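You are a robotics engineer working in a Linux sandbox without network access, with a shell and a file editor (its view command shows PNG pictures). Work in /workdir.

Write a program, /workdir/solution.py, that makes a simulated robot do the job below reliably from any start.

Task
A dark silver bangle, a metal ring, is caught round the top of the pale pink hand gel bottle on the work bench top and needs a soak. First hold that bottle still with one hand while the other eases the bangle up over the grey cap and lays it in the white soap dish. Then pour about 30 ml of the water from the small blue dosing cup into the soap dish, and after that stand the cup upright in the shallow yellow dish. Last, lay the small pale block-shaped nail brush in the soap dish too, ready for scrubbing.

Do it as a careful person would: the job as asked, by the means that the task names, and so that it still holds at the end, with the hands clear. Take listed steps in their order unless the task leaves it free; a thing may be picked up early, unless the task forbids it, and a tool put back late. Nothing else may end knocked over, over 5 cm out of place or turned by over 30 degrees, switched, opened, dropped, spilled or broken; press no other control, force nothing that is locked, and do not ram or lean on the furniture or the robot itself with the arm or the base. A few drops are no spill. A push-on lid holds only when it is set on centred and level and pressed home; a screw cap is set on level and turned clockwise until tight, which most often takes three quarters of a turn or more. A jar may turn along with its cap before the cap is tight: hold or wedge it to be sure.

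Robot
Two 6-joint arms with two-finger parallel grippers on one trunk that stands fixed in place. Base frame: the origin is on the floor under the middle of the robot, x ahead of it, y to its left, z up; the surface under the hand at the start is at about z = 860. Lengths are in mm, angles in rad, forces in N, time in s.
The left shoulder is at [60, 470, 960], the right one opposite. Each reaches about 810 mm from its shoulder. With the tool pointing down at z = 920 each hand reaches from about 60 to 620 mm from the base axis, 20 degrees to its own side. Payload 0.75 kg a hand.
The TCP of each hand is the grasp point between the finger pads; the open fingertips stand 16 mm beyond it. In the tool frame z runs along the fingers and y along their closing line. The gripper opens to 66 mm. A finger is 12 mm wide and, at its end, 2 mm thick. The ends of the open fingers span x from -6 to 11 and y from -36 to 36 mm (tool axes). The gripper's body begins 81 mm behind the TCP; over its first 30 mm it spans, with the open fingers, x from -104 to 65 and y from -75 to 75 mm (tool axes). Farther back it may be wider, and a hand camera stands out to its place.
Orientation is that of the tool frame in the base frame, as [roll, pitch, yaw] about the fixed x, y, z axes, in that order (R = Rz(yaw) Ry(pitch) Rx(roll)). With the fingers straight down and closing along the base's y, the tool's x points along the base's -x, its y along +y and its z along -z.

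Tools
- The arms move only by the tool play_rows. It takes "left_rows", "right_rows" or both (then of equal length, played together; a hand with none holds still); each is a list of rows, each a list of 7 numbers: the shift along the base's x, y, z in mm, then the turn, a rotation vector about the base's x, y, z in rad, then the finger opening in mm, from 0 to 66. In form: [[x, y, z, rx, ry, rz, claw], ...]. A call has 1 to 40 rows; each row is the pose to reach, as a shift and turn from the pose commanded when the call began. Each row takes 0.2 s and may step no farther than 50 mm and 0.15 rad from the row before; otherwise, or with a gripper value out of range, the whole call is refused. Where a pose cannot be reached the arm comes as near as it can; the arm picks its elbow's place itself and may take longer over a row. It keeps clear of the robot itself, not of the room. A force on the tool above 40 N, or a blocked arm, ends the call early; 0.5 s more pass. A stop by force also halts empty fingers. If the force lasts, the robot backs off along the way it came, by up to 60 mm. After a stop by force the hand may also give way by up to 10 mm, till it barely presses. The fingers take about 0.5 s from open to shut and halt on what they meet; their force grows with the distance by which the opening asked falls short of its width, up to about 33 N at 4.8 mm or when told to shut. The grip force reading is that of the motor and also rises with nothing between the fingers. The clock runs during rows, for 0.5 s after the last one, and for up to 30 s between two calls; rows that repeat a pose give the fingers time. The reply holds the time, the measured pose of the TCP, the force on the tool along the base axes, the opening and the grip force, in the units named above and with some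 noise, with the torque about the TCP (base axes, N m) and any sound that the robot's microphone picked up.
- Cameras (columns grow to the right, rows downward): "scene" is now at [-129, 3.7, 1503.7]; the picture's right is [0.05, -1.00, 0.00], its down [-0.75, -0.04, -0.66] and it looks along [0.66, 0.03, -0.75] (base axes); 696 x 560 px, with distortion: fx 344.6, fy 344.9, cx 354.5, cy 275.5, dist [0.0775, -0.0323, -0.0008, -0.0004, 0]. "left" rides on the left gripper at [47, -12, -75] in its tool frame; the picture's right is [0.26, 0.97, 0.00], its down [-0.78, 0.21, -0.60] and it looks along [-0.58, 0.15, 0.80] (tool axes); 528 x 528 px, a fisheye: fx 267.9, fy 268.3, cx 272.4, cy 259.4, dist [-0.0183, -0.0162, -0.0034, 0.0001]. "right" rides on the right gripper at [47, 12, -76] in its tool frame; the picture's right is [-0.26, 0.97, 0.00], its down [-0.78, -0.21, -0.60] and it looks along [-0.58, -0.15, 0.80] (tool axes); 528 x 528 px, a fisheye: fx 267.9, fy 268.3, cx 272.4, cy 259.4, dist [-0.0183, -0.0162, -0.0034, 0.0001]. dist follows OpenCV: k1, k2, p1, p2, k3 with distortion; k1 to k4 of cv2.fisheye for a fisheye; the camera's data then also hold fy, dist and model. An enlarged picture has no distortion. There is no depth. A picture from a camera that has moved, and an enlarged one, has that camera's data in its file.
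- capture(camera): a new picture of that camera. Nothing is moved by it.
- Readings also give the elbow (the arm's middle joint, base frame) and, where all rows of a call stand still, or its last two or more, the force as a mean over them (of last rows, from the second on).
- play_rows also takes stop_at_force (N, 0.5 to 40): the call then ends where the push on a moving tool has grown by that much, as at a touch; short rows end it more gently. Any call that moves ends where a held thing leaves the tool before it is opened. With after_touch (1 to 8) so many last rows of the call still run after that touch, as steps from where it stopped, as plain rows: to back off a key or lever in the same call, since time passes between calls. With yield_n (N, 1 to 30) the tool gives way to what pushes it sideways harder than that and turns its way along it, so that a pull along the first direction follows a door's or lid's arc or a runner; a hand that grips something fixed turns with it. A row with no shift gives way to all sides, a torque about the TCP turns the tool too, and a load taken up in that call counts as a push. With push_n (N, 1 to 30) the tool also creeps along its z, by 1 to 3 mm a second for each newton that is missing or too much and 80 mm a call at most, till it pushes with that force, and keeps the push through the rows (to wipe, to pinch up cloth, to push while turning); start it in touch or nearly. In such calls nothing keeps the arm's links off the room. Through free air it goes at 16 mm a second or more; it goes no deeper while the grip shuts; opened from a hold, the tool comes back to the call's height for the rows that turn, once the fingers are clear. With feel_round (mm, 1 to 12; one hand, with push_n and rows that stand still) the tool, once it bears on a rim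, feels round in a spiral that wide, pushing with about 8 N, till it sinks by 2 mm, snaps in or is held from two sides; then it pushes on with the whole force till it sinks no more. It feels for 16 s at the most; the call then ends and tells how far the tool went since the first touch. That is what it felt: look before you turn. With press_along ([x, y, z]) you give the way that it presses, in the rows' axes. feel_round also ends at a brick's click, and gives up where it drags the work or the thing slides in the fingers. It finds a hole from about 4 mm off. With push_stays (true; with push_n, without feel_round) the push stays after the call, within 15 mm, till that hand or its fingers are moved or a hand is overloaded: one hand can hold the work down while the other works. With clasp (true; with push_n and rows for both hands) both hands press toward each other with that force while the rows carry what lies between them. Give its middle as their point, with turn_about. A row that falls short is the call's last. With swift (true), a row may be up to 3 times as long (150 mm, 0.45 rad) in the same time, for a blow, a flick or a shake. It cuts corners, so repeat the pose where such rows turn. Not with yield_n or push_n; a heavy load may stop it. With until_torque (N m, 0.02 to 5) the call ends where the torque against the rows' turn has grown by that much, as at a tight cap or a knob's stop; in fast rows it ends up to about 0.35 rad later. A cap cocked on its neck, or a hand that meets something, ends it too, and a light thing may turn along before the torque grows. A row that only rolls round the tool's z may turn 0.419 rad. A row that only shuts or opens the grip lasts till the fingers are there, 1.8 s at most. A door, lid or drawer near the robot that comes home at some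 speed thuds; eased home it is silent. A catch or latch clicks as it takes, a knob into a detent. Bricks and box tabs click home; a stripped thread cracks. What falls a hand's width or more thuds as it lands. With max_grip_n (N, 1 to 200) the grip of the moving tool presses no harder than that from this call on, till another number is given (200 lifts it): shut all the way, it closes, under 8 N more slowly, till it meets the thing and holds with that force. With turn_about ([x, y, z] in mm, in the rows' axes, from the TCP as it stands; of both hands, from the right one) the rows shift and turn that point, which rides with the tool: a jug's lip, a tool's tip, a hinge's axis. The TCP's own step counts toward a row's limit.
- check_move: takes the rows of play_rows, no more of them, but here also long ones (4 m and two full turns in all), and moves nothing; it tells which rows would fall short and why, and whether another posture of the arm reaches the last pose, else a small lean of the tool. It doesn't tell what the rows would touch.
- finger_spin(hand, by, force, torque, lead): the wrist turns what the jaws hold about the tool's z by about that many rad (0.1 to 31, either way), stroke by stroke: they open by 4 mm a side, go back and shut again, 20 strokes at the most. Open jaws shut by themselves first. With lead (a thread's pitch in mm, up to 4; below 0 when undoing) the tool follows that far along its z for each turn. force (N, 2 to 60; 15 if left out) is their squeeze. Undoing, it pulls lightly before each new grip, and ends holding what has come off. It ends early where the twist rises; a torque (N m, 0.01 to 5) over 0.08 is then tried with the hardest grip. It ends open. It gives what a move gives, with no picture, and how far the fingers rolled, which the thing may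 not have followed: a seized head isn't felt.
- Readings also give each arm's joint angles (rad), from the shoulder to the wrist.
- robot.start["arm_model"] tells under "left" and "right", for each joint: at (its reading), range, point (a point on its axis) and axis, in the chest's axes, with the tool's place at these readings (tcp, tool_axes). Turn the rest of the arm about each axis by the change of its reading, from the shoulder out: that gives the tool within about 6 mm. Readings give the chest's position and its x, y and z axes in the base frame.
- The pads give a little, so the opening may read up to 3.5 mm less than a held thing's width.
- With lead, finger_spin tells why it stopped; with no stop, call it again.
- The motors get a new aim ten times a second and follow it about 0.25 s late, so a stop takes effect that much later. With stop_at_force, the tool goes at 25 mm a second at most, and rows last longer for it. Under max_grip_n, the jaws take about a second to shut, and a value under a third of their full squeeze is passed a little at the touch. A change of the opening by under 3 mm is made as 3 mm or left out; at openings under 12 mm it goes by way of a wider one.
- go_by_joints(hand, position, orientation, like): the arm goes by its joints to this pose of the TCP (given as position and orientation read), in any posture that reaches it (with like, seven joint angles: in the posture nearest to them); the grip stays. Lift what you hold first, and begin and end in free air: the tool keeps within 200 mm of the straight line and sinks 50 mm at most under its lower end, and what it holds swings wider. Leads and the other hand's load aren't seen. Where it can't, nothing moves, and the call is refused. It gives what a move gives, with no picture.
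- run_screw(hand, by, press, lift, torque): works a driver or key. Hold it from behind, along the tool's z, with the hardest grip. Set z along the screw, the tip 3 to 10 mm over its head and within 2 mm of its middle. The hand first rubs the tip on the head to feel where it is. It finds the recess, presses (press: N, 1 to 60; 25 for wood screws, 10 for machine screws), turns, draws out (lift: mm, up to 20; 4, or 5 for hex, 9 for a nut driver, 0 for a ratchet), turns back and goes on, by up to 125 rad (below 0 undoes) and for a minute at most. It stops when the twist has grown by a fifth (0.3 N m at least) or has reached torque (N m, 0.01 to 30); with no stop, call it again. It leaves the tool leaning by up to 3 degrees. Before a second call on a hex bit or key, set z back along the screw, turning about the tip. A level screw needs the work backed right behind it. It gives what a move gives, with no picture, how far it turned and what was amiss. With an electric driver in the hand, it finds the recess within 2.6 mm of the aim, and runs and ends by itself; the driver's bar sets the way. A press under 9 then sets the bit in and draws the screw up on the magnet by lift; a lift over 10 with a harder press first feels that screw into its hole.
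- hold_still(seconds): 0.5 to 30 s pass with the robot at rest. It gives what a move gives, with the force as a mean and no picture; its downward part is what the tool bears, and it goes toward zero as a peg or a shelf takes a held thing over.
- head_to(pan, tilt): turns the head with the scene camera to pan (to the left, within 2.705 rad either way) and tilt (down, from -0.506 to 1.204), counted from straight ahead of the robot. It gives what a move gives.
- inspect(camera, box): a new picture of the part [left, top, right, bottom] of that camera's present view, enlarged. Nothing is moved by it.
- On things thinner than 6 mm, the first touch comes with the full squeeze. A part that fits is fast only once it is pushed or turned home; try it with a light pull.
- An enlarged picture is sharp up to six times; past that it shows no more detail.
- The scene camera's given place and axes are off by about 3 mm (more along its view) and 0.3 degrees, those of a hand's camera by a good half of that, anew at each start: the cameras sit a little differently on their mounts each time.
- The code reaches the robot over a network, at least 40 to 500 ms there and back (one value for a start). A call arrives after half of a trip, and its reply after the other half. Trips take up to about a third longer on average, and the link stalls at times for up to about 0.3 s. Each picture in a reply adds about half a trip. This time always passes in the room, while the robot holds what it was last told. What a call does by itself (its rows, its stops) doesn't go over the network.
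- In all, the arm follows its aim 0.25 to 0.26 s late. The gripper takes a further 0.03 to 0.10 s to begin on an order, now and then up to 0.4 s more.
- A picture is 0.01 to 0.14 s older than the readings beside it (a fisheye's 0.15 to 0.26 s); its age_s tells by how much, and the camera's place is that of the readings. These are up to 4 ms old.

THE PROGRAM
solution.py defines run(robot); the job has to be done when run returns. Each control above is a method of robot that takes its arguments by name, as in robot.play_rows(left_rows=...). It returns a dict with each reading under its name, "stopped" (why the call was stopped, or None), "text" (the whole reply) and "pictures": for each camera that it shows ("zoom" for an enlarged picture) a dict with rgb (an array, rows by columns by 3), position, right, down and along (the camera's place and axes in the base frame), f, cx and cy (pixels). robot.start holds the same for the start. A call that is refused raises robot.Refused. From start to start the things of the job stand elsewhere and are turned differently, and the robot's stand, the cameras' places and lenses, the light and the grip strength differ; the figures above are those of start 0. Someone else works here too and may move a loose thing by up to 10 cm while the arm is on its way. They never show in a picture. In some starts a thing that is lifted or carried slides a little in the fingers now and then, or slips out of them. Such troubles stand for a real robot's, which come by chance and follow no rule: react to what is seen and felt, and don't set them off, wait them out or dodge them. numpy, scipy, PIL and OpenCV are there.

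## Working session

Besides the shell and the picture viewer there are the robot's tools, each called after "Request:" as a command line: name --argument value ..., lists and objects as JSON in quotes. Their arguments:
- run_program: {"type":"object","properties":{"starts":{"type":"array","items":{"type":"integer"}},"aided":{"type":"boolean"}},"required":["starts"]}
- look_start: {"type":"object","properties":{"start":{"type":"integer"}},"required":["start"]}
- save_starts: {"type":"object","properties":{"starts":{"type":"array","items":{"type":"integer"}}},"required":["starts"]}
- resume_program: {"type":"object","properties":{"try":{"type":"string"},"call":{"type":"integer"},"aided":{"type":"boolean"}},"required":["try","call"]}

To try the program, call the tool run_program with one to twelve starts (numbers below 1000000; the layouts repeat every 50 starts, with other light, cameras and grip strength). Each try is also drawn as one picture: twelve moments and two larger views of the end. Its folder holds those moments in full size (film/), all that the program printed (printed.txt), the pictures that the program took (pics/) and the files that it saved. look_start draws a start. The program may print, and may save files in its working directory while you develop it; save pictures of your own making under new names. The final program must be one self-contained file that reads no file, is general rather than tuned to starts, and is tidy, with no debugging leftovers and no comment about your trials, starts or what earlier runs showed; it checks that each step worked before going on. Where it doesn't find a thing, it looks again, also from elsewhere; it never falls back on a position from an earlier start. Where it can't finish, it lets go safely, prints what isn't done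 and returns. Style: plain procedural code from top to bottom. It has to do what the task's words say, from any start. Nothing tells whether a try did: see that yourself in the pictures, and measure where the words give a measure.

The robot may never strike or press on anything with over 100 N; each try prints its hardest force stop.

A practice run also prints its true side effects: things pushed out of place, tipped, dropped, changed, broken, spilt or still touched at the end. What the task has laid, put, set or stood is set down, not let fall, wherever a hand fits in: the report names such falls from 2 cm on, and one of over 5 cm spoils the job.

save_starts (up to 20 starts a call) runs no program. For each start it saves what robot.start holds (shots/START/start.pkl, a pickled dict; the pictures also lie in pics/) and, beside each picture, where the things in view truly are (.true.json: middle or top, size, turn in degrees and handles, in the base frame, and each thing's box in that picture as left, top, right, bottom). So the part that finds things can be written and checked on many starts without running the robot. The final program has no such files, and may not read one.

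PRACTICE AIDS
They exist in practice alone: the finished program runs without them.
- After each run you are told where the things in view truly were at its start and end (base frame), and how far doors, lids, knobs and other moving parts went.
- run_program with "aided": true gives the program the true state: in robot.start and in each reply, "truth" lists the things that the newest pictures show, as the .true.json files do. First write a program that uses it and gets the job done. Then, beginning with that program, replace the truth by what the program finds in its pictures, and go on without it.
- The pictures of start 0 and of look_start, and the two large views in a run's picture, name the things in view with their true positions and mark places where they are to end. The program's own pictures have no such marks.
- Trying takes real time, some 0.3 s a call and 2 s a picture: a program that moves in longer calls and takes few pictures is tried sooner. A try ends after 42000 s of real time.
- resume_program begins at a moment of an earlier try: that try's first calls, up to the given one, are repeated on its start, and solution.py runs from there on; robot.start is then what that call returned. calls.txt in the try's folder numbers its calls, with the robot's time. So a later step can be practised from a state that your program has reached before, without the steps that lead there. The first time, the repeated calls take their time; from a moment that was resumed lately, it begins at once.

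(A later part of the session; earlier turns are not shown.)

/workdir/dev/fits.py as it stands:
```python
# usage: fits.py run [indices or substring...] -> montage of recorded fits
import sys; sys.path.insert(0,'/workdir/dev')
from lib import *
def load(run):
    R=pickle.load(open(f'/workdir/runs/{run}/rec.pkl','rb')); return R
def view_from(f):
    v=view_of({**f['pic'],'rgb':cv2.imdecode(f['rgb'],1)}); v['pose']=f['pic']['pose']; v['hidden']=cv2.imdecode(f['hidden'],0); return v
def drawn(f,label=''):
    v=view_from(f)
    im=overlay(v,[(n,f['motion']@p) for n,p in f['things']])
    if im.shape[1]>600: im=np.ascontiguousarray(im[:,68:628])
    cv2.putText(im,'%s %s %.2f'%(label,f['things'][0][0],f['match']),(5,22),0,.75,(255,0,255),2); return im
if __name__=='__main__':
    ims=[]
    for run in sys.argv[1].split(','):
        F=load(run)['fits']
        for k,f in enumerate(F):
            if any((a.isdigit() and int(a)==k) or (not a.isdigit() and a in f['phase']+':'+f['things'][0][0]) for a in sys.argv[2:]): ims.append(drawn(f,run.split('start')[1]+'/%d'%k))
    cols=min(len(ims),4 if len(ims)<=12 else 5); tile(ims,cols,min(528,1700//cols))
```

```bash
cd /workdir && cat src/f_*.py
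```

```text
# ---------------------------------------------------------------- taking and putting

def degrees(*values):
    return np.radians(np.arange(*values))


def approach(job, arm, name, near):
    """Bring the hand to a pose near a thing, looking at the thing on the way and there."""
    rise(job, arm)
    travel(arm, lookout(job, arm, name, near))
    look(job, arm, name)
    move(arm, near, 20 if arm.load == "cup" else 30, 2)
    look(job, arm, name)


def reach(job, arm, name, near, goal, tolerance):
    approach(job, arm, name, near)
    if gap(near, goal) > 60:
        near = between(near, goal, 0.38)
        move(arm, near, 15, 2)
        look(job, arm, name)
    settle(arm, near, np.add(tolerance, (1, 1, 6)))
    move(arm, goal, 15)
    settle(arm, goal, tolerance)


def grip(arm, name, force, widths):
    set_claw(arm, 0, force)
    if not widths[0] < arm.width < widths[1]:
        raise Setback(f"the {arm.side} hand has not got hold of the {name}")


def take(job, arm, name, force, widths):
    grip(arm, name, force, widths)
    arm.load, arm.hold = name, inverse(tool_of(arm)) @ job.things.pop(name)
    job.lifted.add(name)


def release(job, arm, opening, back):
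    if arm.load:
        job.things[arm.load], arm.load = tool_of(arm) @ arm.hold, None
    set_claw(arm, min(opening, OPEN))
    move(arm, backed(tool_of(arm), back), 20, 0)


def dish_height(points, margin):
    """The height of the soap dish under points in its frame, its wall thickened by a margin."""
    outward = np.hypot(points[..., 0] / 54, points[..., 1] / 41.5) + margin / 48
    return np.interp(outward, [0.74, 0.86, 1, 1.08 + margin / 24, 1.1 + margin / 24],
                     [SOAP_FLOOR, 17, SOAP_HEIGHT, SOAP_HEIGHT, 0])


def layings(job, side, start, name, hold, opening):
    """Ways down into the soap dish and out again; they cost by what the load has left to drop."""
    dish, centre = job.things["soap dish"], centre_of(name, hold)
    load, fingers = load_points(name, hold) - centre, finger_points(opening) - centre
    floor = IN_DISH["bangle"] + RING_TUBE + 2 if name == "brush" else SOAP_FLOOR
    shifts = np.array([[x, y, 0] for x in range(-12, 13, 4) for y in (-4, 0, 4)], float)
    outward = bearing(dish[:3, 3] - SHOULDERS[side])
    options = []
    for azimuth, lean, roll in itertools.product(outward + degrees(-60, 61, 15), degrees(0, 50, 8),
                                                 degrees(-180, 180, 30)):
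        turn = tool_turn(azimuth, lean, roll)
        if abs((turn @ hold[:3, :3])[2, 2]) < 0.55:
            continue
        under, beside = (shifts[:, None] + points @ turn.T @ dish[:3, :3]
                         for points in (load, fingers))
        heights = np.maximum((np.maximum(dish_height(under, 1), floor) - under[..., 2]).max(1),
                             (dish_height(beside, 4) + 1 - beside[..., 2]).max(1))
        best = np.argmin(heights + 0.15 * np.linalg.norm(shifts, axis=1))
        goal = pose_of(carried(dish, shifts[best] + heights[best] * UP) - turn @ centre, turn)
        near = shifted(goal, (SOAP_HEIGHT + 10 - heights[best] - under[best, :, 2].min()) * UP)
        options.append((((heights[best] - floor) / 9) ** 2 + effort(start, near),
                        [near, between(near, goal, 0.5), goal, backed(goal, 25), backed(goal, 50)]))
    return options


def lay_in_soap_dish(job, arm):
    opening = arm.width + 9

    def plan():
        options = layings(job, arm.side, tool_of(arm), arm.load, arm.hold, opening)
        return cheapest(job, arm, options, opening, ("soap dish", "bangle"))

    rise(job, arm)
    approach(job, arm, "soap dish", plan()[0])
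    near, _, goal, *_ = plan()
    if effort(tool_of(arm), near) > 0.2:
        move(arm, near, 20)
        look(job, arm, "soap dish")
    move(arm, goal, 12)
    settle(arm, goal, 3.5, 1)
    release(job, arm, opening, 50)


def handiest(job, name, grasps):
    """The hand and the grasp that best suit both taking a thing and laying it in the soap dish.
    Each kind of grasp is given as the opening, the thing's width and its options."""
    best = (2 * COST_LIMIT, None)
    for arm in (job.left, job.right):
        room, ranking, limit = room_for(job, arm, (name,)), [], min(best[0], COST_LIMIT)
        for opening, width, options in grasps:
            cost, poses = best_of(job, arm.side, room, options, finger_points(opening), limit)
            if poses:
                ranking.append((cost, poses, opening, width))
                limit = min(limit, cost + 8)
        room = room_for(job, arm, ("soap dish", "bangle", name))
        for cost, poses, opening, width in sorted(ranking, key=lambda entry: entry[0])[:4]:
            if cost + 3 < best[0]:
                hold = inverse(poses[-1]) @ job.things[name]
                ends = np.vstack([finger_points(width + 9), load_points(name, hold)])
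                options = layings(job, arm.side, poses[0], name, hold, width + 9)
                cost += best_of(job, arm.side, room, options, ends, best[0])[0]
                if cost < best[0]:
                    best = (cost, (arm, poses[0], poses[-1], opening, width))
    if best[1] is None:
        raise Setback(f"neither hand finds a free way to the {name}")
    return best[1]


# ---------------------------------------------------------------- the bangle

def hold_bottle(job):
    arm, options = job.right, []
    for azimuth, lean in itertools.product(degrees(10, 121, 10), degrees(56, 73, 4)):
        grasp = pose_of(job.things["bottle"][:3, 3] + 55 * UP, tool_turn(azimuth, lean))
        options.append((((azimuth - 1.2) / 0.5) ** 2, way(backed(grasp, 75), grasp)))
    near, *_, grasp = cheapest(job, arm, options, OPEN, ("bottle", "bangle"))
    arm.claw = OPEN
    reach(job, arm, "bottle", near, grasp, (5, 2, 5))
    grip(arm, "bottle", 15, (50, 63))
    job.holder = arm


def let_go_of_bottle(job):
    if job.holder:
        arm, job.holder = job.holder, None
        release(job, arm, OPEN, 55)


def pinch_at(ring, azimuth, lean, roll):
    """The pose in which the fingertips enclose the bangle's near side."""
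    frame = turned(np.cross(UP, ring[:3, 2]) * np.sign(ring[2, 2]))
    pose = pose_of(ring[:3, 3] - RING_RADIUS * frame @ heading(azimuth),
                   frame @ tool_turn(azimuth, lean, roll))
    return pose @ pose_of([0, 0, 5.3] - TIP)


def ease_off_bottle(job):
    arm, ring, options = job.left, job.things["bangle"], []
    outward = bearing(ring[:3, 3] - SHOULDERS[arm.side])
    for offset, lean, roll, steeper in itertools.product(degrees(-40, 41, 10), degrees(54, 79, 4),
                                                         (np.pi / 2, -np.pi / 2), (0, 0.08)):
        pinch = pinch_at(ring, outward + offset, lean, roll)
        forward = heading(outward + offset)
        top = shifted(turned_about(ring[:3, 3], steeper * np.cross(forward, UP)) @ pinch,
                      56 * UP - 1.5 * forward)
        options.append((((lean - 0.94) / 0.15) ** 2 + offset ** 2 + (roll < 0) + 10 * steeper,
                        [backed(pinch, 35), pinch, top]))
    near, pinch, top = cheapest(job, arm, options, 24, ("bottle", "bangle"))
    arm.claw = 24
    approach(job, arm, "bangle", near)
    move(arm, backed(pinch, 8), 12)
    look(job, arm, "bangle")
    move(arm, pinch, 8)
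    settle(arm, pinch, (3, 3, 1.5))
    take(job, arm, "bangle", 25, (4, 12))
    move(arm, top, 8)


def pick_up_bangle(job):
    """Take the bangle where it lies flat, with one finger inside it."""
    grasps = []
    for lean, roll in itertools.product(degrees(0, 21, 10), (np.pi / 2, -np.pi / 2)):
        pinches = [shifted(pinch_at(job.things["bangle"], azimuth, lean, roll), 2.5 * UP)
                   for azimuth in degrees(0, 360, 20)]
        grasps.append((26, 2 * RING_TUBE, [(0, way(shifted(p, 35 * UP), p)) for p in pinches]))
    arm, near, pinch, arm.claw, _ = handiest(job, "bangle", grasps)
    reach(job, arm, "bangle", near, pinch, (4, 3, 1.5))
    take(job, arm, "bangle", 25, (4, 12))


def carrier(job):
    return job.left if job.left.load else job.right if job.right.load else None


def soak_bangle(job):
    survey(job, "bottle", "soap dish", "bangle")
    if not carrier(job) and not lies_in(job, "bangle", "soap dish", 30):
        if on_bottle(job):
            if not job.holder:
                hold_bottle(job)
            ease_off_bottle(job)
        else:
            let_go_of_bottle(job)
            survey(job, "bangle")
            pick_up_bangle(job)
    if carrier(job):
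        lay_in_soap_dish(job, carrier(job))
    let_go_of_bottle(job)
    survey(job, "soap dish", "bangle")
    if not lies_in(job, "bangle", "soap dish", 30):
        raise Setback("the bangle does not lie in the soap dish")
    job.laid.add("bangle")


# ---------------------------------------------------------------- the cup

def take_cup(job):
    """The farther off the soap dish is, the flatter the hand lies."""
    arm, cup, options = job.left, job.things["cup"], []
    outward = bearing(cup[:3, 3] - SHOULDERS[arm.side])
    far = np.linalg.norm(job.things["soap dish"][:3, 3] - SHOULDERS[arm.side])
    wish = np.interp(far, [600, 700], [0.9, 1.0])
    for offset, lean in itertools.product(degrees(-70, 71, 10), degrees(45, 58, 3)):
        grasp = pose_of(cup[:3, 3] + 38 * UP, tool_turn(outward + offset, lean))
        options.append((offset ** 2 + ((lean - wish) / 0.1) ** 2, way(backed(grasp, 75), grasp)))
    near, *_, grasp = cheapest(job, arm, options, OPEN, ("cup",))
    arm.claw = OPEN
    reach(job, arm, "cup", near, grasp, (4, 3, 4))
    take(job, arm, "cup", 12, (40, 55))
    move(arm, shifted(tool_of(arm), 30 * UP), 10)
    check_load(arm, hand_view(arm))


def rolled(pose, angle):
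    return pose @ pose_of(np.zeros(3), turned(angle * UP))


def roll_that_leaves(arm, tool, sense, water):
    """How far the tool must roll for the cup to keep so many ml."""
    rolls = sense * np.linspace(2.6, 0, 53)
    cups = [rolled(tool, roll) @ arm.hold for roll in rolls]
    kept = np.maximum.accumulate([water_under(cup, lip_of(cup)[2]) for cup in cups])
    return np.interp(water, kept, rolls)


def pouring(job, arm, keep):
    """The poses from the full cup over the soap dish to the one that keeps so many ml.
    The cup is best dipped forward a little, so that the water leaves it far from the finger."""
    dish, ends, options = job.things["soap dish"], end_points(arm, arm.width), []
    outward = bearing(dish[:3, 3] - SHOULDERS[arm.side])
    for sense, dip in itertools.product((-1, 1), degrees(-4, 9, 4) * (job.water < 65)):
        start = pose_of(np.zeros(3), turned([0, dip, 0]) @ cup_turn(arm, 0))
        first, last = (roll_that_leaves(arm, start, sense, ml) for ml in (job.water, keep))
        tools = [rolled(start, roll) for roll in np.linspace(0, last, 6)]
        cup = rolled(start, (first + last) / 2) @ arm.hold
        landing = (lip_of(cup) + 8 * cup[:3, 2]) * [1, 1, 0]
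        height = SOAP_HEIGHT + 12 - min(carried(tool, ends)[:, 2].min() for tool in tools)
        for offset in degrees(-70, 71, 10):
            turn = turned((outward + offset) * UP)
            frame = pose_of(dish[:3, 3] + height * UP - turn @ landing, turn)
            cost = offset ** 2 + ((0.14 - dip) / 0.12) ** 2 + effort(tool_of(arm), frame @ start)
            options.append((cost, [frame @ tool for tool in tools]))
    return cheapest(job, arm, options, arm.width, ("soap dish",))


def pour(job, arm, amount):
    """Water runs over the rim ever more slowly, so the cup is tipped for a few ml more."""
    keep = max(job.water - amount - min(2.6 + 0.17 * amount, 5.0), 0.3)
    approach(job, arm, "soap dish", pouring(job, arm, keep)[0])
    start, onward, *_ = pouring(job, arm, keep)
    settle(arm, start, 4)
    tool = tool_of(arm)
    sense = np.sign(turn_of(inverse(start) @ onward)[2])
    first, last = (roll_that_leaves(arm, tool, sense, ml) for ml in (job.water + 6, keep))
    job.measured = False
    try:
        move(arm, rolled(tool, first), 30, 0)
        move(arm, rolled(tool, last), 12, 10)
    finally:
        move(arm, tool, 35, 0)


def measure_held_water(job, arm):
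    """Show the cup to the scene camera, tipped a little toward it."""
    rise(job, arm)
    tip = turned(np.clip((62 - job.water) / 50, 0, 0.35) * np.array([-0.3, -1, 0]))
    options = [(rising / 100, way(tool_of(arm), pose_of([290, 150, TRAVEL_HEIGHT + rising],
                                                        tip @ cup_turn(arm, -1.5)), 8))
               for rising in (0, 40, 80, 120)]
    travel(arm, cheapest(job, arm, options, arm.width)[-1])
    cup = tool_of(arm) @ arm.hold
    zoom = zoom_on(job, scene_view(job), centre_of("cup", cup))
    motion, match = fit(zoom, [("cup", cup)], [10, 10, 6, 0.06, 0.06, 0.06], 27)
    if match < SURE["cup"]:
        raise Setback("the cup is not seen in the hand")
    job.water, job.measured = water_seen(zoom, motion @ cup), True


def measure_standing_water(job, scene):
    cup = job.things["cup"]
    zoom = zoom_on(job, scene, centre_of("cup", cup))
    water = water_seen(zoom, fit(zoom, [("cup", cup)], standing("cup"))[0] @ cup)
    if water < DOSE / 2:
        raise Setback("too little water is seen in the cup")
    job.filled = job.water = water


def pour_water(job):
    arm = job.left
    if not arm.load:
        scene = survey(job, "cup", "soap dish")
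        if job.filled is None:
            measure_standing_water(job, scene)
        take_cup(job)
    for pours_left in (3, 2, 1, 0):
        if not job.measured:
            measure_held_water(job, arm)
        missing = DOSE - (job.filled - job.water)
        if missing < 3 or job.water < 3:
            return
        if pours_left:
            pour(job, arm, missing)
    raise Setback("too little water has come out of the cup")


def standings(job, arm):
    """Ways to stand the held cup in the middle of the yellow dish and to draw the hand back."""
    dish, options = job.things["yellow dish"], []
    outward = bearing(dish[:3, 3] - SHOULDERS[arm.side])
    for offset in degrees(-80, 81, 10):
        turn = cup_turn(arm, outward + offset)
        goal = pose_of(dish[:3, 3] + (YELLOW_FLOOR + 0.5) * UP - turn @ arm.hold[:3, 3], turn)
        near = shifted(goal, 35 * UP)
        options.append((offset ** 2 + effort(tool_of(arm), near), [near, goal, backed(goal, 55)]))
    return cheapest(job, arm, options, OPEN, ("yellow dish",))


def stand_cup(job):
    arm = job.left
    if not arm.load:
        survey(job, "cup", "yellow dish")
        if lies_in(job, "cup", "yellow dish", 22):
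            return
        take_cup(job)
    approach(job, arm, "yellow dish", standings(job, arm)[0])
    near, goal, _ = standings(job, arm)
    if effort(tool_of(arm), near) > 0.2:
        move(arm, near, 20)
        look(job, arm, "yellow dish")
    move(arm, goal, 10)
    settle(arm, goal, 3.5, 1)
    release(job, arm, arm.width + 16, 55)
    survey(job, "cup", "yellow dish")
    if not lies_in(job, "cup", "yellow dish", 22):
        raise Setback("the cup does not stand in the yellow dish")


# ---------------------------------------------------------------- the brush

def take_brush(job):
    """Take the brush by its long sides or, where those are hemmed in, by its ends."""
    brush, grasps = job.things["brush"], []
    for quarter, lean in itertools.product((0, 2, 1, 3), degrees(-48, 49, 12)):
        width, options = BRUSH_SIZE[1 - quarter % 2], []
        for skew, sideways in itertools.product(degrees(-24, 25, 8), degrees(-15, 16, 5)):
            azimuth = bearing(brush[:, 0]) + quarter * np.pi / 2 + skew
            turn = turned(sideways * heading(azimuth)) @ tool_turn(azimuth, lean)
            grasp = pose_of(brush[:3, 3] - turn @ TIP, turn)
            grasp[2, 3] += BENCH + 2 - carried(grasp, finger_points(width + 8))[:, 2].min()
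            cost = 2 * (quarter % 2) + (sideways * width / 2.9) ** 2 + (skew * width / 3.6) ** 2
            options += [(cost + (lean / 0.5) ** 2, [backed(grasp, 35), grasp]),
                        (cost + (lean / 0.5) ** 2 + 0.5, [shifted(grasp, 35 * UP), grasp])]
        grasps.append((min(width + 18, OPEN), width, options))
    arm, near, grasp, arm.claw, width = handiest(job, "brush", grasps)
    reach(job, arm, "brush", near, grasp, (5, 3, 1.5))
    take(job, arm, "brush", 15, (width - 8, width + 6))
    move(arm, near, 15)
    check_load(arm, hand_view(arm))


def lay_brush(job):
    survey(job, "soap dish", "brush")
    if not carrier(job) and not lies_in(job, "brush", "soap dish", 35):
        take_brush(job)
    if carrier(job):
        lay_in_soap_dish(job, carrier(job))
        survey(job, "soap dish", "brush")
    if not lies_in(job, "brush", "soap dish", 35):
        raise Setback("the brush does not lie in the soap dish")


# ---------------------------------------------------------------- the job

STEPS = [("laying the bangle in the soap dish", soak_bangle),
         ("pouring the water", pour_water),
         ("standing the cup in the yellow dish", stand_cup),
         ("laying the brush in the soap dish", lay_brush)]


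def step_back(job):
    """Draw empty hands out from among the things, and look at the bench again."""
    for arm in (job.left, job.right):
        if not arm.load and arm is not job.holder and tool_of(arm)[2, 3] < BENCH + 150:
            release(job, arm, max(arm.claw, arm.width + 12), 45)
    survey(job)


def managed(job, step):
    for job.attempt in range(5):
        try:
            if job.attempt:
                step_back(job)
            step(job)
            return True
        except (Setback, job.robot.Refused) as trouble:
            print(f"Setback: {trouble}")
    return False


def give_up(job):
    """Set a load down on a free part of the bench, and take the hands away."""
    arm = carrier(job)
    if arm:
        rise(job, arm)
        options = []
        for x, y in itertools.product(range(260, 500, 40), range(-300, 301, 40)):
            outward = bearing([x, y, 0] - SHOULDERS[arm.side])
            turn = turned((outward - bearing(tool_of(arm)[:3, 2])) * UP) @ tool_of(arm)[:3, :3]
            goal = pose_of([x, y, BENCH + 2 - (load_points(arm.load, arm.hold) @ turn.T)[:, 2].min()], turn)
            options.append((gap(goal, tool_of(arm)) / 200,
                            way(pose_of([x, y, TRAVEL_HEIGHT], turn), goal)))
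        above, *_, goal = cheapest(job, arm, options, OPEN)
        travel(arm, above)
        move(arm, goal, 12)
        release(job, arm, arm.width + 16, 55)
    let_go_of_bottle(job)
    for arm in (job.left, job.right):
        park(job, arm)


def run(robot):
    job = SimpleNamespace(robot=robot, left=new_arm(robot, "left"), right=new_arm(robot, "right"),
                          things={}, clutter=cKDTree(np.zeros((1, 3))), holder=None, lifted=set(),
                          laid=set(), filled=None, water=None, measured=True, attempt=0)
    robot.head_to(pan=0.05, tilt=0.85)
    for number, (_, step) in enumerate(STEPS):
        if not managed(job, step):
            managed(job, give_up)
            print("Not done:", "; ".join(what for what, _ in STEPS[number:]))
            return
    print(f"Done, with {job.filled - job.water:.0f} ml poured.")
```

```bash
cd /workdir && cat dev/resurvey.py && cat dev/replay.py && cat dev/zooms.py && nproc
```

```text
import sys; sys.path.insert(0,'/workdir/dev')
from zooms import *
import collections
def one(pattern):
    out=[]
    for run,k,f,T in pictures(pattern,lambda f:f['phase'].endswith('seen_from_head') and f['pic']['f']>1000):
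        if run=='121' and k>100 or run in('123','131') and k>20: continue
        n,g=f['things'][0]; v=view_from(f); job=SimpleNamespace(things={} if f['t']<12 else T); t=time.time()
        s,p=placed(job,v,n,g); d=np.hypot(*(p[:2,3]-T[n][:2,3])) if p is not None else 999
        yaw=abs((np.degrees(bearing(p[:,0])-bearing(T[n][:,0]))+90)%180-90) if n in OBLONG and p is not None else 0
        out.append((n,run,k,s,d,yaw,np.hypot(*(g[:2,3]-T[n][:2,3])),time.time()-t))
    return out
if __name__=='__main__':
    from multiprocessing import Pool
    S=collections.defaultdict(list)
    for r in sum(Pool(2).map(one,[os.path.basename(r) for r in sorted(glob.glob('/workdir/runs/011_*'))]),[]):
        S[r[0],r[6]<45].append(r[3:])
        if r[6]<45 and (r[4]>8 or r[5]>6): print(r[:3],np.round(r[3:],2))
    for k,a in sorted(S.items()):
        a=np.array(a); print(k,len(a),'match %.2f %.2f %.2f  d %.1f/%.1f yaw %.1f guess off %.0f time %.1f/%.1f'%(a[:,0].min(),np.median(a[:,0]),a[:,0].max(),np.median(a[:,1]),a[:,1].max(),a[:,2].max(),a[:,3].max(),np.median(a[:,4]),a[:,4].max()))
# replay recorded looks (old runs: read poses from err.pkl) through the present look()
import sys; sys.path.insert(0,'/workdir/dev')
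import lib, collections
from fits import *
D=pickle.load(open('/workdir/dev/err.pkl','rb')); st=pickle.load(open('/workdir/shots/0/start.pkl','rb'))
FIT=lib.fit
def one(key):
    run,side=key; F=load(run)['fits']; mount=inverse(read_pose(st,side))@view_of(st['pictures'][side])['pose']; out=[]; last=None; n=0
    arm=SimpleNamespace(side=side,error=np.zeros(12),doubt=READING_DOUBT,load=None,read=None)
    for d in D[key]:
        f=F[d['k']]; ph=d['phase'].split('/')[0][:5]+d['phase'].split('/')[-2][:8]
        if arm.read is not None:
            s=step_between(arm.read,d['read']); arm.doubt=arm.doubt+DRIFT*(max(np.linalg.norm(s[:3]),330*np.linalg.norm(s[3:])) if ph==last else 1000)
        n=n+1 if ph==last else 1; last=ph; arm.read=d['read']; v=view_from(f); v['pose']=tool_of(arm)@mount; lib.hand_view=lambda a:v; got=[]
        def fit_(*a): r=FIT(*a); got.append((r,a[3])); return r
        lib.fit=fit_; job=SimpleNamespace(things={'bottle':pose_of([0,0,0]),**dict(f['things'])}); t=time.time()
        try: lib.look(job,arm,d['name']); ok=1
        except Setback: ok=0
        (m,s),search=got[0]; c=d['centre']; true=stepped(d['read'],d['meas'])
        rest=carried(tool_of(arm)@inverse(true),c)-c
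        out.append((ph+str(min(n,3)),run[-3:],d['k'],ok,s,d['match'],np.linalg.norm(carried(m,c)-c),search,np.linalg.norm(rest),time.time()-t))
    return out
if __name__=='__main__':
    from multiprocessing import Pool
    R=sum(Pool(2).map(one,list(D)),[]); S=collections.defaultdict(list)
    for r in R:
        S[r[0]].append(r[4:])
        if not r[3] or r[8]>3 or r[4]<.52: print(r[:4],np.round(r[4:],2))
    for k,a in S.items():
        a=np.array(a); print('%-16s n %2d match min %.2f med %.2f (old %.2f) miss %.0f/%.0f search %.0f rest %.1f/%.1f  %.1fs'%(k,len(a),a[:,0].min(),np.median(a[:,0]),np.median(a[:,1]),np.median(a[:,2]),a[:,2].max(),np.median(a[:,3]),np.median(a[:,4]),a[:,4].max(),np.median(a[:,5])))
# collect all zoom + scene pictures of recorded runs with the truth at that time
import sys,os; sys.path.insert(0,'/workdir/dev')
from fits import *
def pictures(pattern,want):
    for run in sorted(glob.glob(f'/workdir/runs/{pattern}')):
        R=load(os.path.basename(run)); seen=set()
        for k,f in enumerate(R['fits']):
            if not want(f): continue
            key=(f['t'],round(f['pic']['cx']/40),round(f['pic']['cy']/40),f['things'][0][0])
            if key in seen: continue
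            seen.add(key); T={}
            for t,c,th in R['truth']:
                if t<=f['t']+.01: T.update(truth_poses(th))
            yield run.split('start')[1],k,f,T
2
```

```bash
cd /workdir && cat dev/mock.py && cat dev/z_rec.py && cat dev/build.sh dev/ed.py dev/lib.py
```

```text
import sys; sys.path.insert(0,'/workdir/dev')
import lib, collections
from lib import *
L=pickle.load(open('/workdir/dev/layouts.pkl','rb'))
def clutter_pts(th):
    pts={}
    for t in th:
        if 'size' not in t or t['name'] in NAMES.values() or t['name'].endswith(' cap') or t['centre'][2]<850 or t['centre'][2]>1050: continue
        s=np.array(t['size'])/2
        if t['name']=='measuring jug':
            c=np.array(t['centre']); h=np.array(t['handles'][0]); d=unit((h-c)*[1,1,0])
            p=np.vstack([surface([(60,0),(60,145)])+[c[0],c[1],860]]+[np.linspace(c*[1,1,0]+r*d+890*UP,c*[1,1,0]+r*d+995*UP,12) for r in(70,80,90)])
        else: p=carried(pose_of(t['centre'],turned(np.radians(t['yaw'])*UP)),block(-s,s,10))
        pts[t['name'],tuple(t['centre'])]=p
    return np.vstack(list(pts.values()))
class Refused(Exception): pass
def trial(i,verbose=False,change=None):
    P,th=L[i]; P={k:v.copy() for k,v in P.items()}
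    if change: change(P)
    st=pickle.load(open(f'/workdir/shots/{i}/start.pkl','rb')); cl=cKDTree(clutter_pts(th))
    tool={h:read_pose(st,h) for h in('left','right')}; width={'left':66,'right':66}; S=SimpleNamespace(t=0,job=None,notes=[],worst=collections.defaultdict(lambda:(1e9,'')))
    def phase():
        f=sys._getframe(); n=[]
        while f: n.append(f.f_code.co_name); f=f.f_back
        return '/'.join(x for x in n[::-1] if x not in('<module>','trial','run','managed','move','play','play_rows','phase','low','<lambda>','main','mapstar','worker','_bootstrap','_launch','__init__','_Popen','start','_repopulate_pool_static','_repopulate_pool','Pool','pick','cheapest'))
    def low(key,v):
        if v<S.worst[key][0]: S.worst[key]=(v,phase())
    def play_rows(left_rows=None,right_rows=None,max_grip_n=None):
        h='left' if left_rows else 'right'; rows=np.array(left_rows or right_rows); arm=getattr(S.job,h); base=tool[h]
        d=np.diff(np.vstack([np.zeros(6),rows[:,:6]]),axis=0)
        assert len(rows)<=40 and np.linalg.norm(d[:,:3],axis=1).max()<=50 and np.linalg.norm(d[:,3:],axis=1).max()<=0.15
        S.t+=0.2*len(rows)+0.8; o='right' if h=='left' else 'left'
        trees={n:cKDTree(carried(p,SHAPES[n])) for n,p in S.job.things.items()}; ot=cKDTree(carried(tool[o],np.vstack([HAND,finger_points(width[o])])))
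        q0=joints_at(h,base)
        for r in rows:
            p=stepped(base,r[:6]); q=joints_at(h,p); body=carried(p,HAND); fing=carried(p,np.vstack([finger_points(max(width[h],0)),load_points(arm.load,arm.hold)]))
            low('-reach',-np.linalg.norm(wrist_of(h,p))); low('bend',np.degrees(q[4])); low('-bend',-np.degrees(q[4])); low('-dq',-np.degrees(abs(q-q0).max())); q0=q
            low('-twist',-np.degrees(abs(q[[3,5]]).max()))
            low('bench',body[:,2].min()-BENCH); low('clutter',cl.query(np.vstack([body,fing]),distance_upper_bound=80)[0].min()); low('hands',ot.query(np.vstack([body,fing]),distance_upper_bound=80)[0].min())
            for n,t in trees.items():
                low('body',t.query(body,distance_upper_bound=60)[0].min())
                ph=phase(); ok=(n in('bottle','bangle') and any(k in ph for k in('hold_bottle','ease_off','let_go_of'))) or (n in('soap dish','bangle','brush') and 'lay_in' in ph) or (n=='cup' and('take_cup' in ph or 'stand_cup/release' in ph)) or (n=='yellow dish' and 'stand_cup' in ph) or(n=='brush' and 'take_brush' in ph) or (n=='soap dish' and 'pour' in ph) or 'pick_up' in ph
                if not ok: low('ends',t.query(fing,distance_upper_bound=60)[0].min())
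            if arm.load=='cup' and phase().split('/')[-1]!='pour': low('-cuptilt',-np.degrees(tilt_of(p@arm.hold)))
        tool[h]=p; arm.slack=np.zeros(6)
        if rows[-1,6]==0:
            if not arm.load and S.job.holder is not arm:
                n=min(trees,key=lambda n:np.linalg.norm(centre_of(n,S.job.things[n])-p[:3,3])+(0 if n!='soap dish' else 100)); width[h]={'bottle':57,'bangle':7,'cup':47,'brush':getattr(S,'width',22)}[n]
        else: width[h]=rows[-1,6]
        r={'stopped':None,h+'_width':width[h],h+'_position':p[:3,3],h+'_orientation':Rotation.from_matrix(p[:3,:3]).as_euler('xyz')}
        return r
    robot=SimpleNamespace(start=st,play_rows=play_rows,head_to=lambda **k:None,Refused=Refused)
    def survey(job,*needed):
        S.job=job
        if not job.things: job.things.update(P); job.filled=job.water=44.3
        for arm in(job.left,job.right):
            if arm is not job.holder: lib.park(job,arm)
        job.clutter=cl
        for n in('bangle','brush'):
            if n in job.things and n in job.lifted and n not in job.laid:
                S.notes.append('%s drop %.0f tilt %.0f'%(n,job.things[n][2,3]-BENCH-IN_DISH[n],np.degrees(tilt_of(job.things[n])))); job.laid.add(n)
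                job.things[n]=shifted(job.things['soap dish'],IN_DISH[n]*UP)
    lib.survey=survey; lib.friction_at=lambda *a:np.zeros(6)
    def look(job,arm,name):
        S.t+=0.9; s=carried(inverse(tool_of(arm)@arm.eye),centre_of(name,job.things[name])); low('-offaxis',-np.degrees(angle_between(s,UP)))
    lib.look=look; lib.check_load=lambda *a:None; lib.hand_view=lambda a:None; lib.zoom_on=lambda *a:None; lib.scene_view=lambda *a:None
    lib.fit=lambda *a:(np.eye(4),1); lib.water_seen=lambda *a:14.3
    def cheapest_(job,arm,options,width,touched=(),limit=COST_LIMIT):
        c,poses=best_of(job,arm.side,room_for(job,arm,touched),options,end_points(arm,width)); ph=phase().replace('/cheapest_','')
        if -c<S.worst['-cost'][0] and 'rise' not in ph: S.worst['-cost']=(-c,ph)
        if verbose:
            p=poses[-1]; print('   %-60s %s cost %.1f az %.0f lean %.0f at %s'%(ph,arm.side[0],c,np.degrees(bearing(p[:,2])),np.degrees(np.arccos(-p[2,2])),(p[:3,3]-BENCH*UP).round(0)),'q',np.degrees(joints_at(arm.side,p)).round(0))
        if c>limit: raise Setback('no way '+ph)
        return poses
    def handiest_(job,name,grasps):
        t=time.time(); r=HANDIEST(job,name,grasps); S.width=r[4]-1; S.notes.append('[%s w%.0f lean %.0f %.1fs]'%(r[0].side[0],r[4],np.degrees(np.arccos(-r[2][2,2])),time.time()-t)); return r
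    lib.cheapest=cheapest_; lib.handiest=handiest_; out=[]; lib.print=lambda *a:out.append(' '.join(map(str,a)))
    lib.run(robot)
    return i,S.t,S.notes,dict(S.worst),out
HANDIEST=lib.handiest
LIM={'-reach':-590,'bend':12,'-bend':-122,'-dq':-35,'-twist':-170,'bench':16,'clutter':18,'hands':12,'body':11,'ends':9,'-cuptilt':-24,'-cost':-12,'-offaxis':-56}
def show(r,all=False):
    i,t,notes,w,out=r; print(i,'t %.0f'%t,*notes,*[o for o in out if not o.startswith('Done')],*['\n      %s %.0f %s'%(k,*v) for k,v in w.items() if all or v[0]<LIM[k]])
if __name__=='__main__':
    if len(sys.argv)==2: show(trial(int(sys.argv[1]),True),True)
    else:
        from multiprocessing import Pool
        for r in Pool(2).imap(trial,list(map(int,sys.argv[1:])) or range(50)): show(r)


# ======================= development recorder (not part of the final program)
import sys, pickle, time, traceback
REC = SimpleNamespace(lines=[], fits=[], t=0.0, calls=0, truth=[], job=None, quiet=None)
np.set_printoptions(suppress=True, linewidth=200, precision=1)
def _phase():
    f = sys._getframe(); n = []
    while f and f.f_code.co_name != 'managed': n.append(f.f_code.co_name); f = f.f_back
    return '/'.join(x for x in n[::-1] if not x.startswith(('_', '<')) and x not in ('approach', 'reach', 'play', 'move'))
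def _note(*a): REC.lines.append('%5.1f #%d ' % (REC.t, REC.calls) + ' '.join(map(str, a)))
def _wrap():
    g = globals(); o = {k: g[k] for k in ('fit', 'look', 'move', 'set_claw', 'water_seen', 'check_load', 'cheapest', 'handiest', 'run', 'survey', 'seen_in_soap_dish')}
    def _keep(view, things, spread, search, m, s, tail=''):
        pic = {k: v for k, v in view.items() if k in ('position', 'right', 'down', 'along', 'f', 'fy', 'cx', 'cy', 'dist', 'model', 'pose')}
        REC.fits.append(dict(pic=pic, rgb=view['rgb'], read=getattr(REC, 'read', None), hidden=view['hidden'].copy(), things=list(things), spread=spread, search=search, motion=m, match=s, phase=_phase() + tail, t=REC.t))
    def _fit(view, things, spread, search=0):
        m, s = o['fit'](view, things, spread, search); c = centre_of(*things[0])
        if REC.quiet is not None: REC.quiet.append(s); return m, s
        _note('FIT', len(REC.fits), _phase(), things[0][0], 'match %.2f' % s, 'd', carried(m, c) - c, 'rot', np.degrees(turn_of(m)), 'search %d' % search)
        _keep(view, things, spread, search, m, s)
        return m, s
    def _look(job, arm, name):
        REC.read = arm.read
        o['look'](job, arm, name); e = influence(arm.side, arm.read) @ arm.error; _note('   err', arm.side[0], e[:3], np.degrees(e[3:]), 'joints', np.degrees(arm.error[:6]), 'cart', arm.error[6:9])
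    def _move(arm, goal, speed=30.0, rest=1):
        o['move'](arm, goal, speed, rest); t = tool_of(arm)
        _note('move', _phase(), arm.side[0], 'to', goal[:3, 3] - BENCH * UP, 'miss(tool)', carried(inverse(goal), t[:3, 3]), '%.1fdeg' % np.degrees(np.linalg.norm(step_between(goal, t)[3:])), 'w %.1f' % arm.width, 'F', REC.force)
    def _set_claw(arm, opening, force=None):
        o['set_claw'](arm, opening, force); _note('CLAW', _phase(), arm.side[0], '%.1f' % opening, force, '-> %.1f' % arm.width, 'grip', REC.grip)
    def _water_seen(view, cup):
        w = o['water_seen'](view, cup); _note('WATER %.1f' % w, 'tilt %.1f' % np.degrees(tilt_of(cup))); return w
    def _cheapest(job, arm, options, width, touched=(), limit=COST_LIMIT):
        c, poses = best_of(job, arm.side, room_for(job, arm, touched), options, end_points(arm, width)); p = poses[-1]
        _note('plan', _phase(), arm.side[0], 'cost %.1f az %.0f lean %.0f reach %.0f' % (c, np.degrees(bearing(p[:, 2])), np.degrees(np.arccos(-p[2, 2])), max(np.linalg.norm(wrist_of(arm.side, q)) for q in poses)))
        if c > limit: raise Setback("no free way")
        return poses
    def _handiest(job, name, grasps):
        r = o['handiest'](job, name, grasps); p = r[2]
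        _note('plan', _phase(), r[0].side[0], 'width %.0f az %.0f lean %.0f' % (r[4], np.degrees(bearing(p[:, 2])), np.degrees(np.arccos(-p[2, 2])))); return r
    def _check_load(arm, view):
        h = arm.hold; REC.quiet = []; hid = view['hidden'].copy()
        try: o['check_load'](arm, view)
        finally: q, REC.quiet = REC.quiet, None
        c = centre_of(arm.load, arm.hold)
        _note('HOLD', len(REC.fits), _phase(), arm.load, 'matches', '%.2f>%.2f' % (q[0], max(q[1:])), 'kept' if h is arm.hold else 'd %s rot %s' % (c - centre_of(arm.load, h), np.degrees(turn_of(arm.hold @ inverse(h)))), 'w %.1f' % arm.width)
        _keep({**view, 'pose': arm.eye, 'hidden': hid}, [(arm.load, h)], None, 0, arm.hold @ inverse(h), max(q), '/check_load')
    def _survey(job, *needed):
        REC.job = job; s = o['survey'](job, *needed)
        _note('THINGS', {n: (p[:3, 3] - BENCH * UP).round().astype(int).tolist() for n, p in job.things.items()})
        if not job.holder: REC.clutter = job.clutter.data.astype(np.int16)
        return s
    def _seen_in_soap_dish(job, scene, name):
        p = o['seen_in_soap_dish'](job, scene, name); _note('INDISH', name, p is not None); return p
    class _Robot:
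        def __init__(self, robot): self.robot, self.start, self.Refused = robot, robot.start, robot.Refused
        def __getattr__(self, name):
            def _call(**k):
                r = getattr(self.robot, name)(**k); REC.calls += 1; REC.t = r.get('time', REC.t)
                for h in ('left', 'right'):
                    if h + '_rows' in k: REC.force, REC.grip = np.array(r[h + '_contact_force']), r[h + '_grip_force']
                if r.get('stopped'): _note('STOPPED', r['stopped'])
                for line in r.get('text', '').splitlines():
                    if any(w in line.lower() for w in ('sound', 'heard', 'thud', 'click', 'short')): _note('TEXT', line[:200])
                if r.get('truth'): REC.truth.append((REC.t, REC.calls, r['truth']))
                return r
            return _call
    def _print(*a): _note('PRINT', *a); __import__('builtins').print('%.0f' % REC.t, *a)
    def _run(robot):
        try: o['run'](_Robot(robot))
        except Exception: _print(traceback.format_exc())
        finally:
            open('log.txt', 'w').write('\n'.join(REC.lines) + '\n')
            for f in REC.fits: f['rgb'] = cv2.imencode('.png', f['rgb'], [cv2.IMWRITE_PNG_COMPRESSION, 1])[1]; f['hidden'] = cv2.imencode('.png', f['hidden'])[1]
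            pickle.dump(dict(fits=REC.fits, truth=REC.truth, clutter=getattr(REC, 'clutter', None)), open('rec.pkl', 'wb'))
    g.update(fit=_fit, look=_look, move=_move, set_claw=_set_claw, water_seen=_water_seen, cheapest=_cheapest, handiest=_handiest, check_load=_check_load, run=_run, survey=_survey, print=_print, seen_in_soap_dish=_seen_in_soap_dish)
_wrap()
#!/bin/bash
cd /workdir; cat src/[a-y]_*.py > solution.py; [ "$1" = rec ] && cat dev/z_rec.py >> solution.py; python -m py_compile solution.py && wc -l solution.py; rm -rf __pycache__
def sub(path, old, new, count=1):
    s=open(path).read(); assert s.count(old)>=1, (path, old); open(path,'w').write(s.replace(old,new,count))
def span(path, start, end, new):
    s=open(path).read(); a=s.index(start); b=s.index(end,a) if end else len(s); open(path,'w').write(s[:a]+new+s[b:])
A,B,C,D,L,T=['/workdir/src/'+n+'.py' for n in('a_geom','b_see','c_arm','d_plan','e_look','f_task')]
import glob, pickle, json, sys, time
for f in sorted(glob.glob('/workdir/src/[a-y]_*.py')): exec(compile(open(f).read(),f,'exec'),globals())
np.set_printoptions(suppress=True,linewidth=200,precision=2)
NAMES={'bottle':'hand gel bottle','cup':'dosing cup','soap dish':'soap dish','yellow dish':'coin dish','brush':'nail brush','bangle':'silver bangle'}
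def truth_poses(things):
    T={t['name']:t for t in things if 'centre' in t}; o={}
    for n,m in NAMES.items():
        if m in T:
            c=T[m]['centre']; o[n]=pose_of([c[0],c[1],c[2]+0.5 if n=='bangle' else T[m]['foot_top_z'][0]],turned(np.radians(T[m]['yaw'])*UP))
    return o
def shot(i):
    s=pickle.load(open(f'/workdir/shots/{i}/start.pkl','rb'))
    th=[t for c in('scene','left','right') for t in json.load(open(f'/workdir/shots/{i}/pics/000_{c}.true.json'))['things']]
    return s,truth_poses(th),th
def overlay(view,things,scale=1,crop=None):
    im=view['rgb'][:,:,::-1].copy(); im[view['hidden']>0]=im[view['hidden']>0]//2+np.uint8([0,40,0])
    im=cv2.resize(im,None,fx=scale,fy=scale,interpolation=cv2.INTER_CUBIC)
    for n,pose in things:
        for P,T,c in outline(n,carried(inverse(pose),view['pose'][:3,3])):
            for u,v in (project(view,carried(pose,P)) if len(P) else []):
                if abs(u)<5000 and abs(v)<5000: cv2.circle(im,(int(((u+.5)*scale-.5)*16),int(((v+.5)*scale-.5)*16)),18,(0,0,255) if c else (0,200,0),-1,cv2.LINE_AA,4)
    return im
def tile(ims,cols,W,out='/workdir/view/a.png'):
    ims=[cv2.resize(i,(W,int(i.shape[0]*W/i.shape[1])),interpolation=cv2.INTER_AREA) for i in ims]; H=max(i.shape[0] for i in ims)
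    ims=[np.pad(i,((0,H-i.shape[0]),(0,0),(0,0))) for i in ims]
    while len(ims)%cols: ims.append(0*ims[0])
    cv2.imwrite(out,np.vstack([np.hstack(ims[r:r+cols]) for r in range(0,len(ims),cols)]))
def pz(r): return list(r['pictures'].values())[0]
COL=[(200,0,0),(0,0,220),(0,150,0),(150,0,150),(0,150,200),(90,90,90)]
def plot(series,title='',W=800,H=190,xs=None,dots=True):
    im=np.full((H,W,3),255,np.uint8); a=np.concatenate([np.ravel(s) for s in series]); lo,hi=np.nanmin(a),np.nanmax(a); hi+=1e-9
    X=[np.arange(len(s)) for s in series] if xs is None else xs; x0,x1=min(np.min(x) for x in X),max(np.max(x) for x in X)+1e-9
    st=10**np.floor(np.log10((hi-lo)/2)); st*=1 if (hi-lo)/st<7 else 2 if (hi-lo)/st<14 else 5
    Y=lambda v:H-12-(v-lo)/(hi-lo)*(H-24)
    for g in np.arange(np.ceil(lo/st),hi/st)*st:
        cv2.line(im,(40,int(Y(g))),(W,int(Y(g))),(220,220,220)); cv2.putText(im,'%g'%round(g,4),(0,int(Y(g))+4),0,.35,(0,0,0))
    for k,(s,x) in enumerate(zip(series,X)):
        P=np.stack([40+(np.array(x)-x0)/(x1-x0)*(W-45),Y(np.array(s))],1); P=P[np.isfinite(P).all(1)].astype(np.int32)
        cv2.polylines(im,[P],False,COL[k%6],1,cv2.LINE_AA)
        if dots:
            for p in P: cv2.circle(im,tuple(map(int,p)),2,COL[k%6],-1)
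    cv2.putText(im,title+'  x %g..%g'%(round(x0,2),round(x1,2)),(45,12),0,.45,(0,0,0)); return im
def read_pose(r,h): return pose_of(r[h+'_position'],Rotation.from_euler('xyz',r[h+'_orientation']).as_matrix())
```

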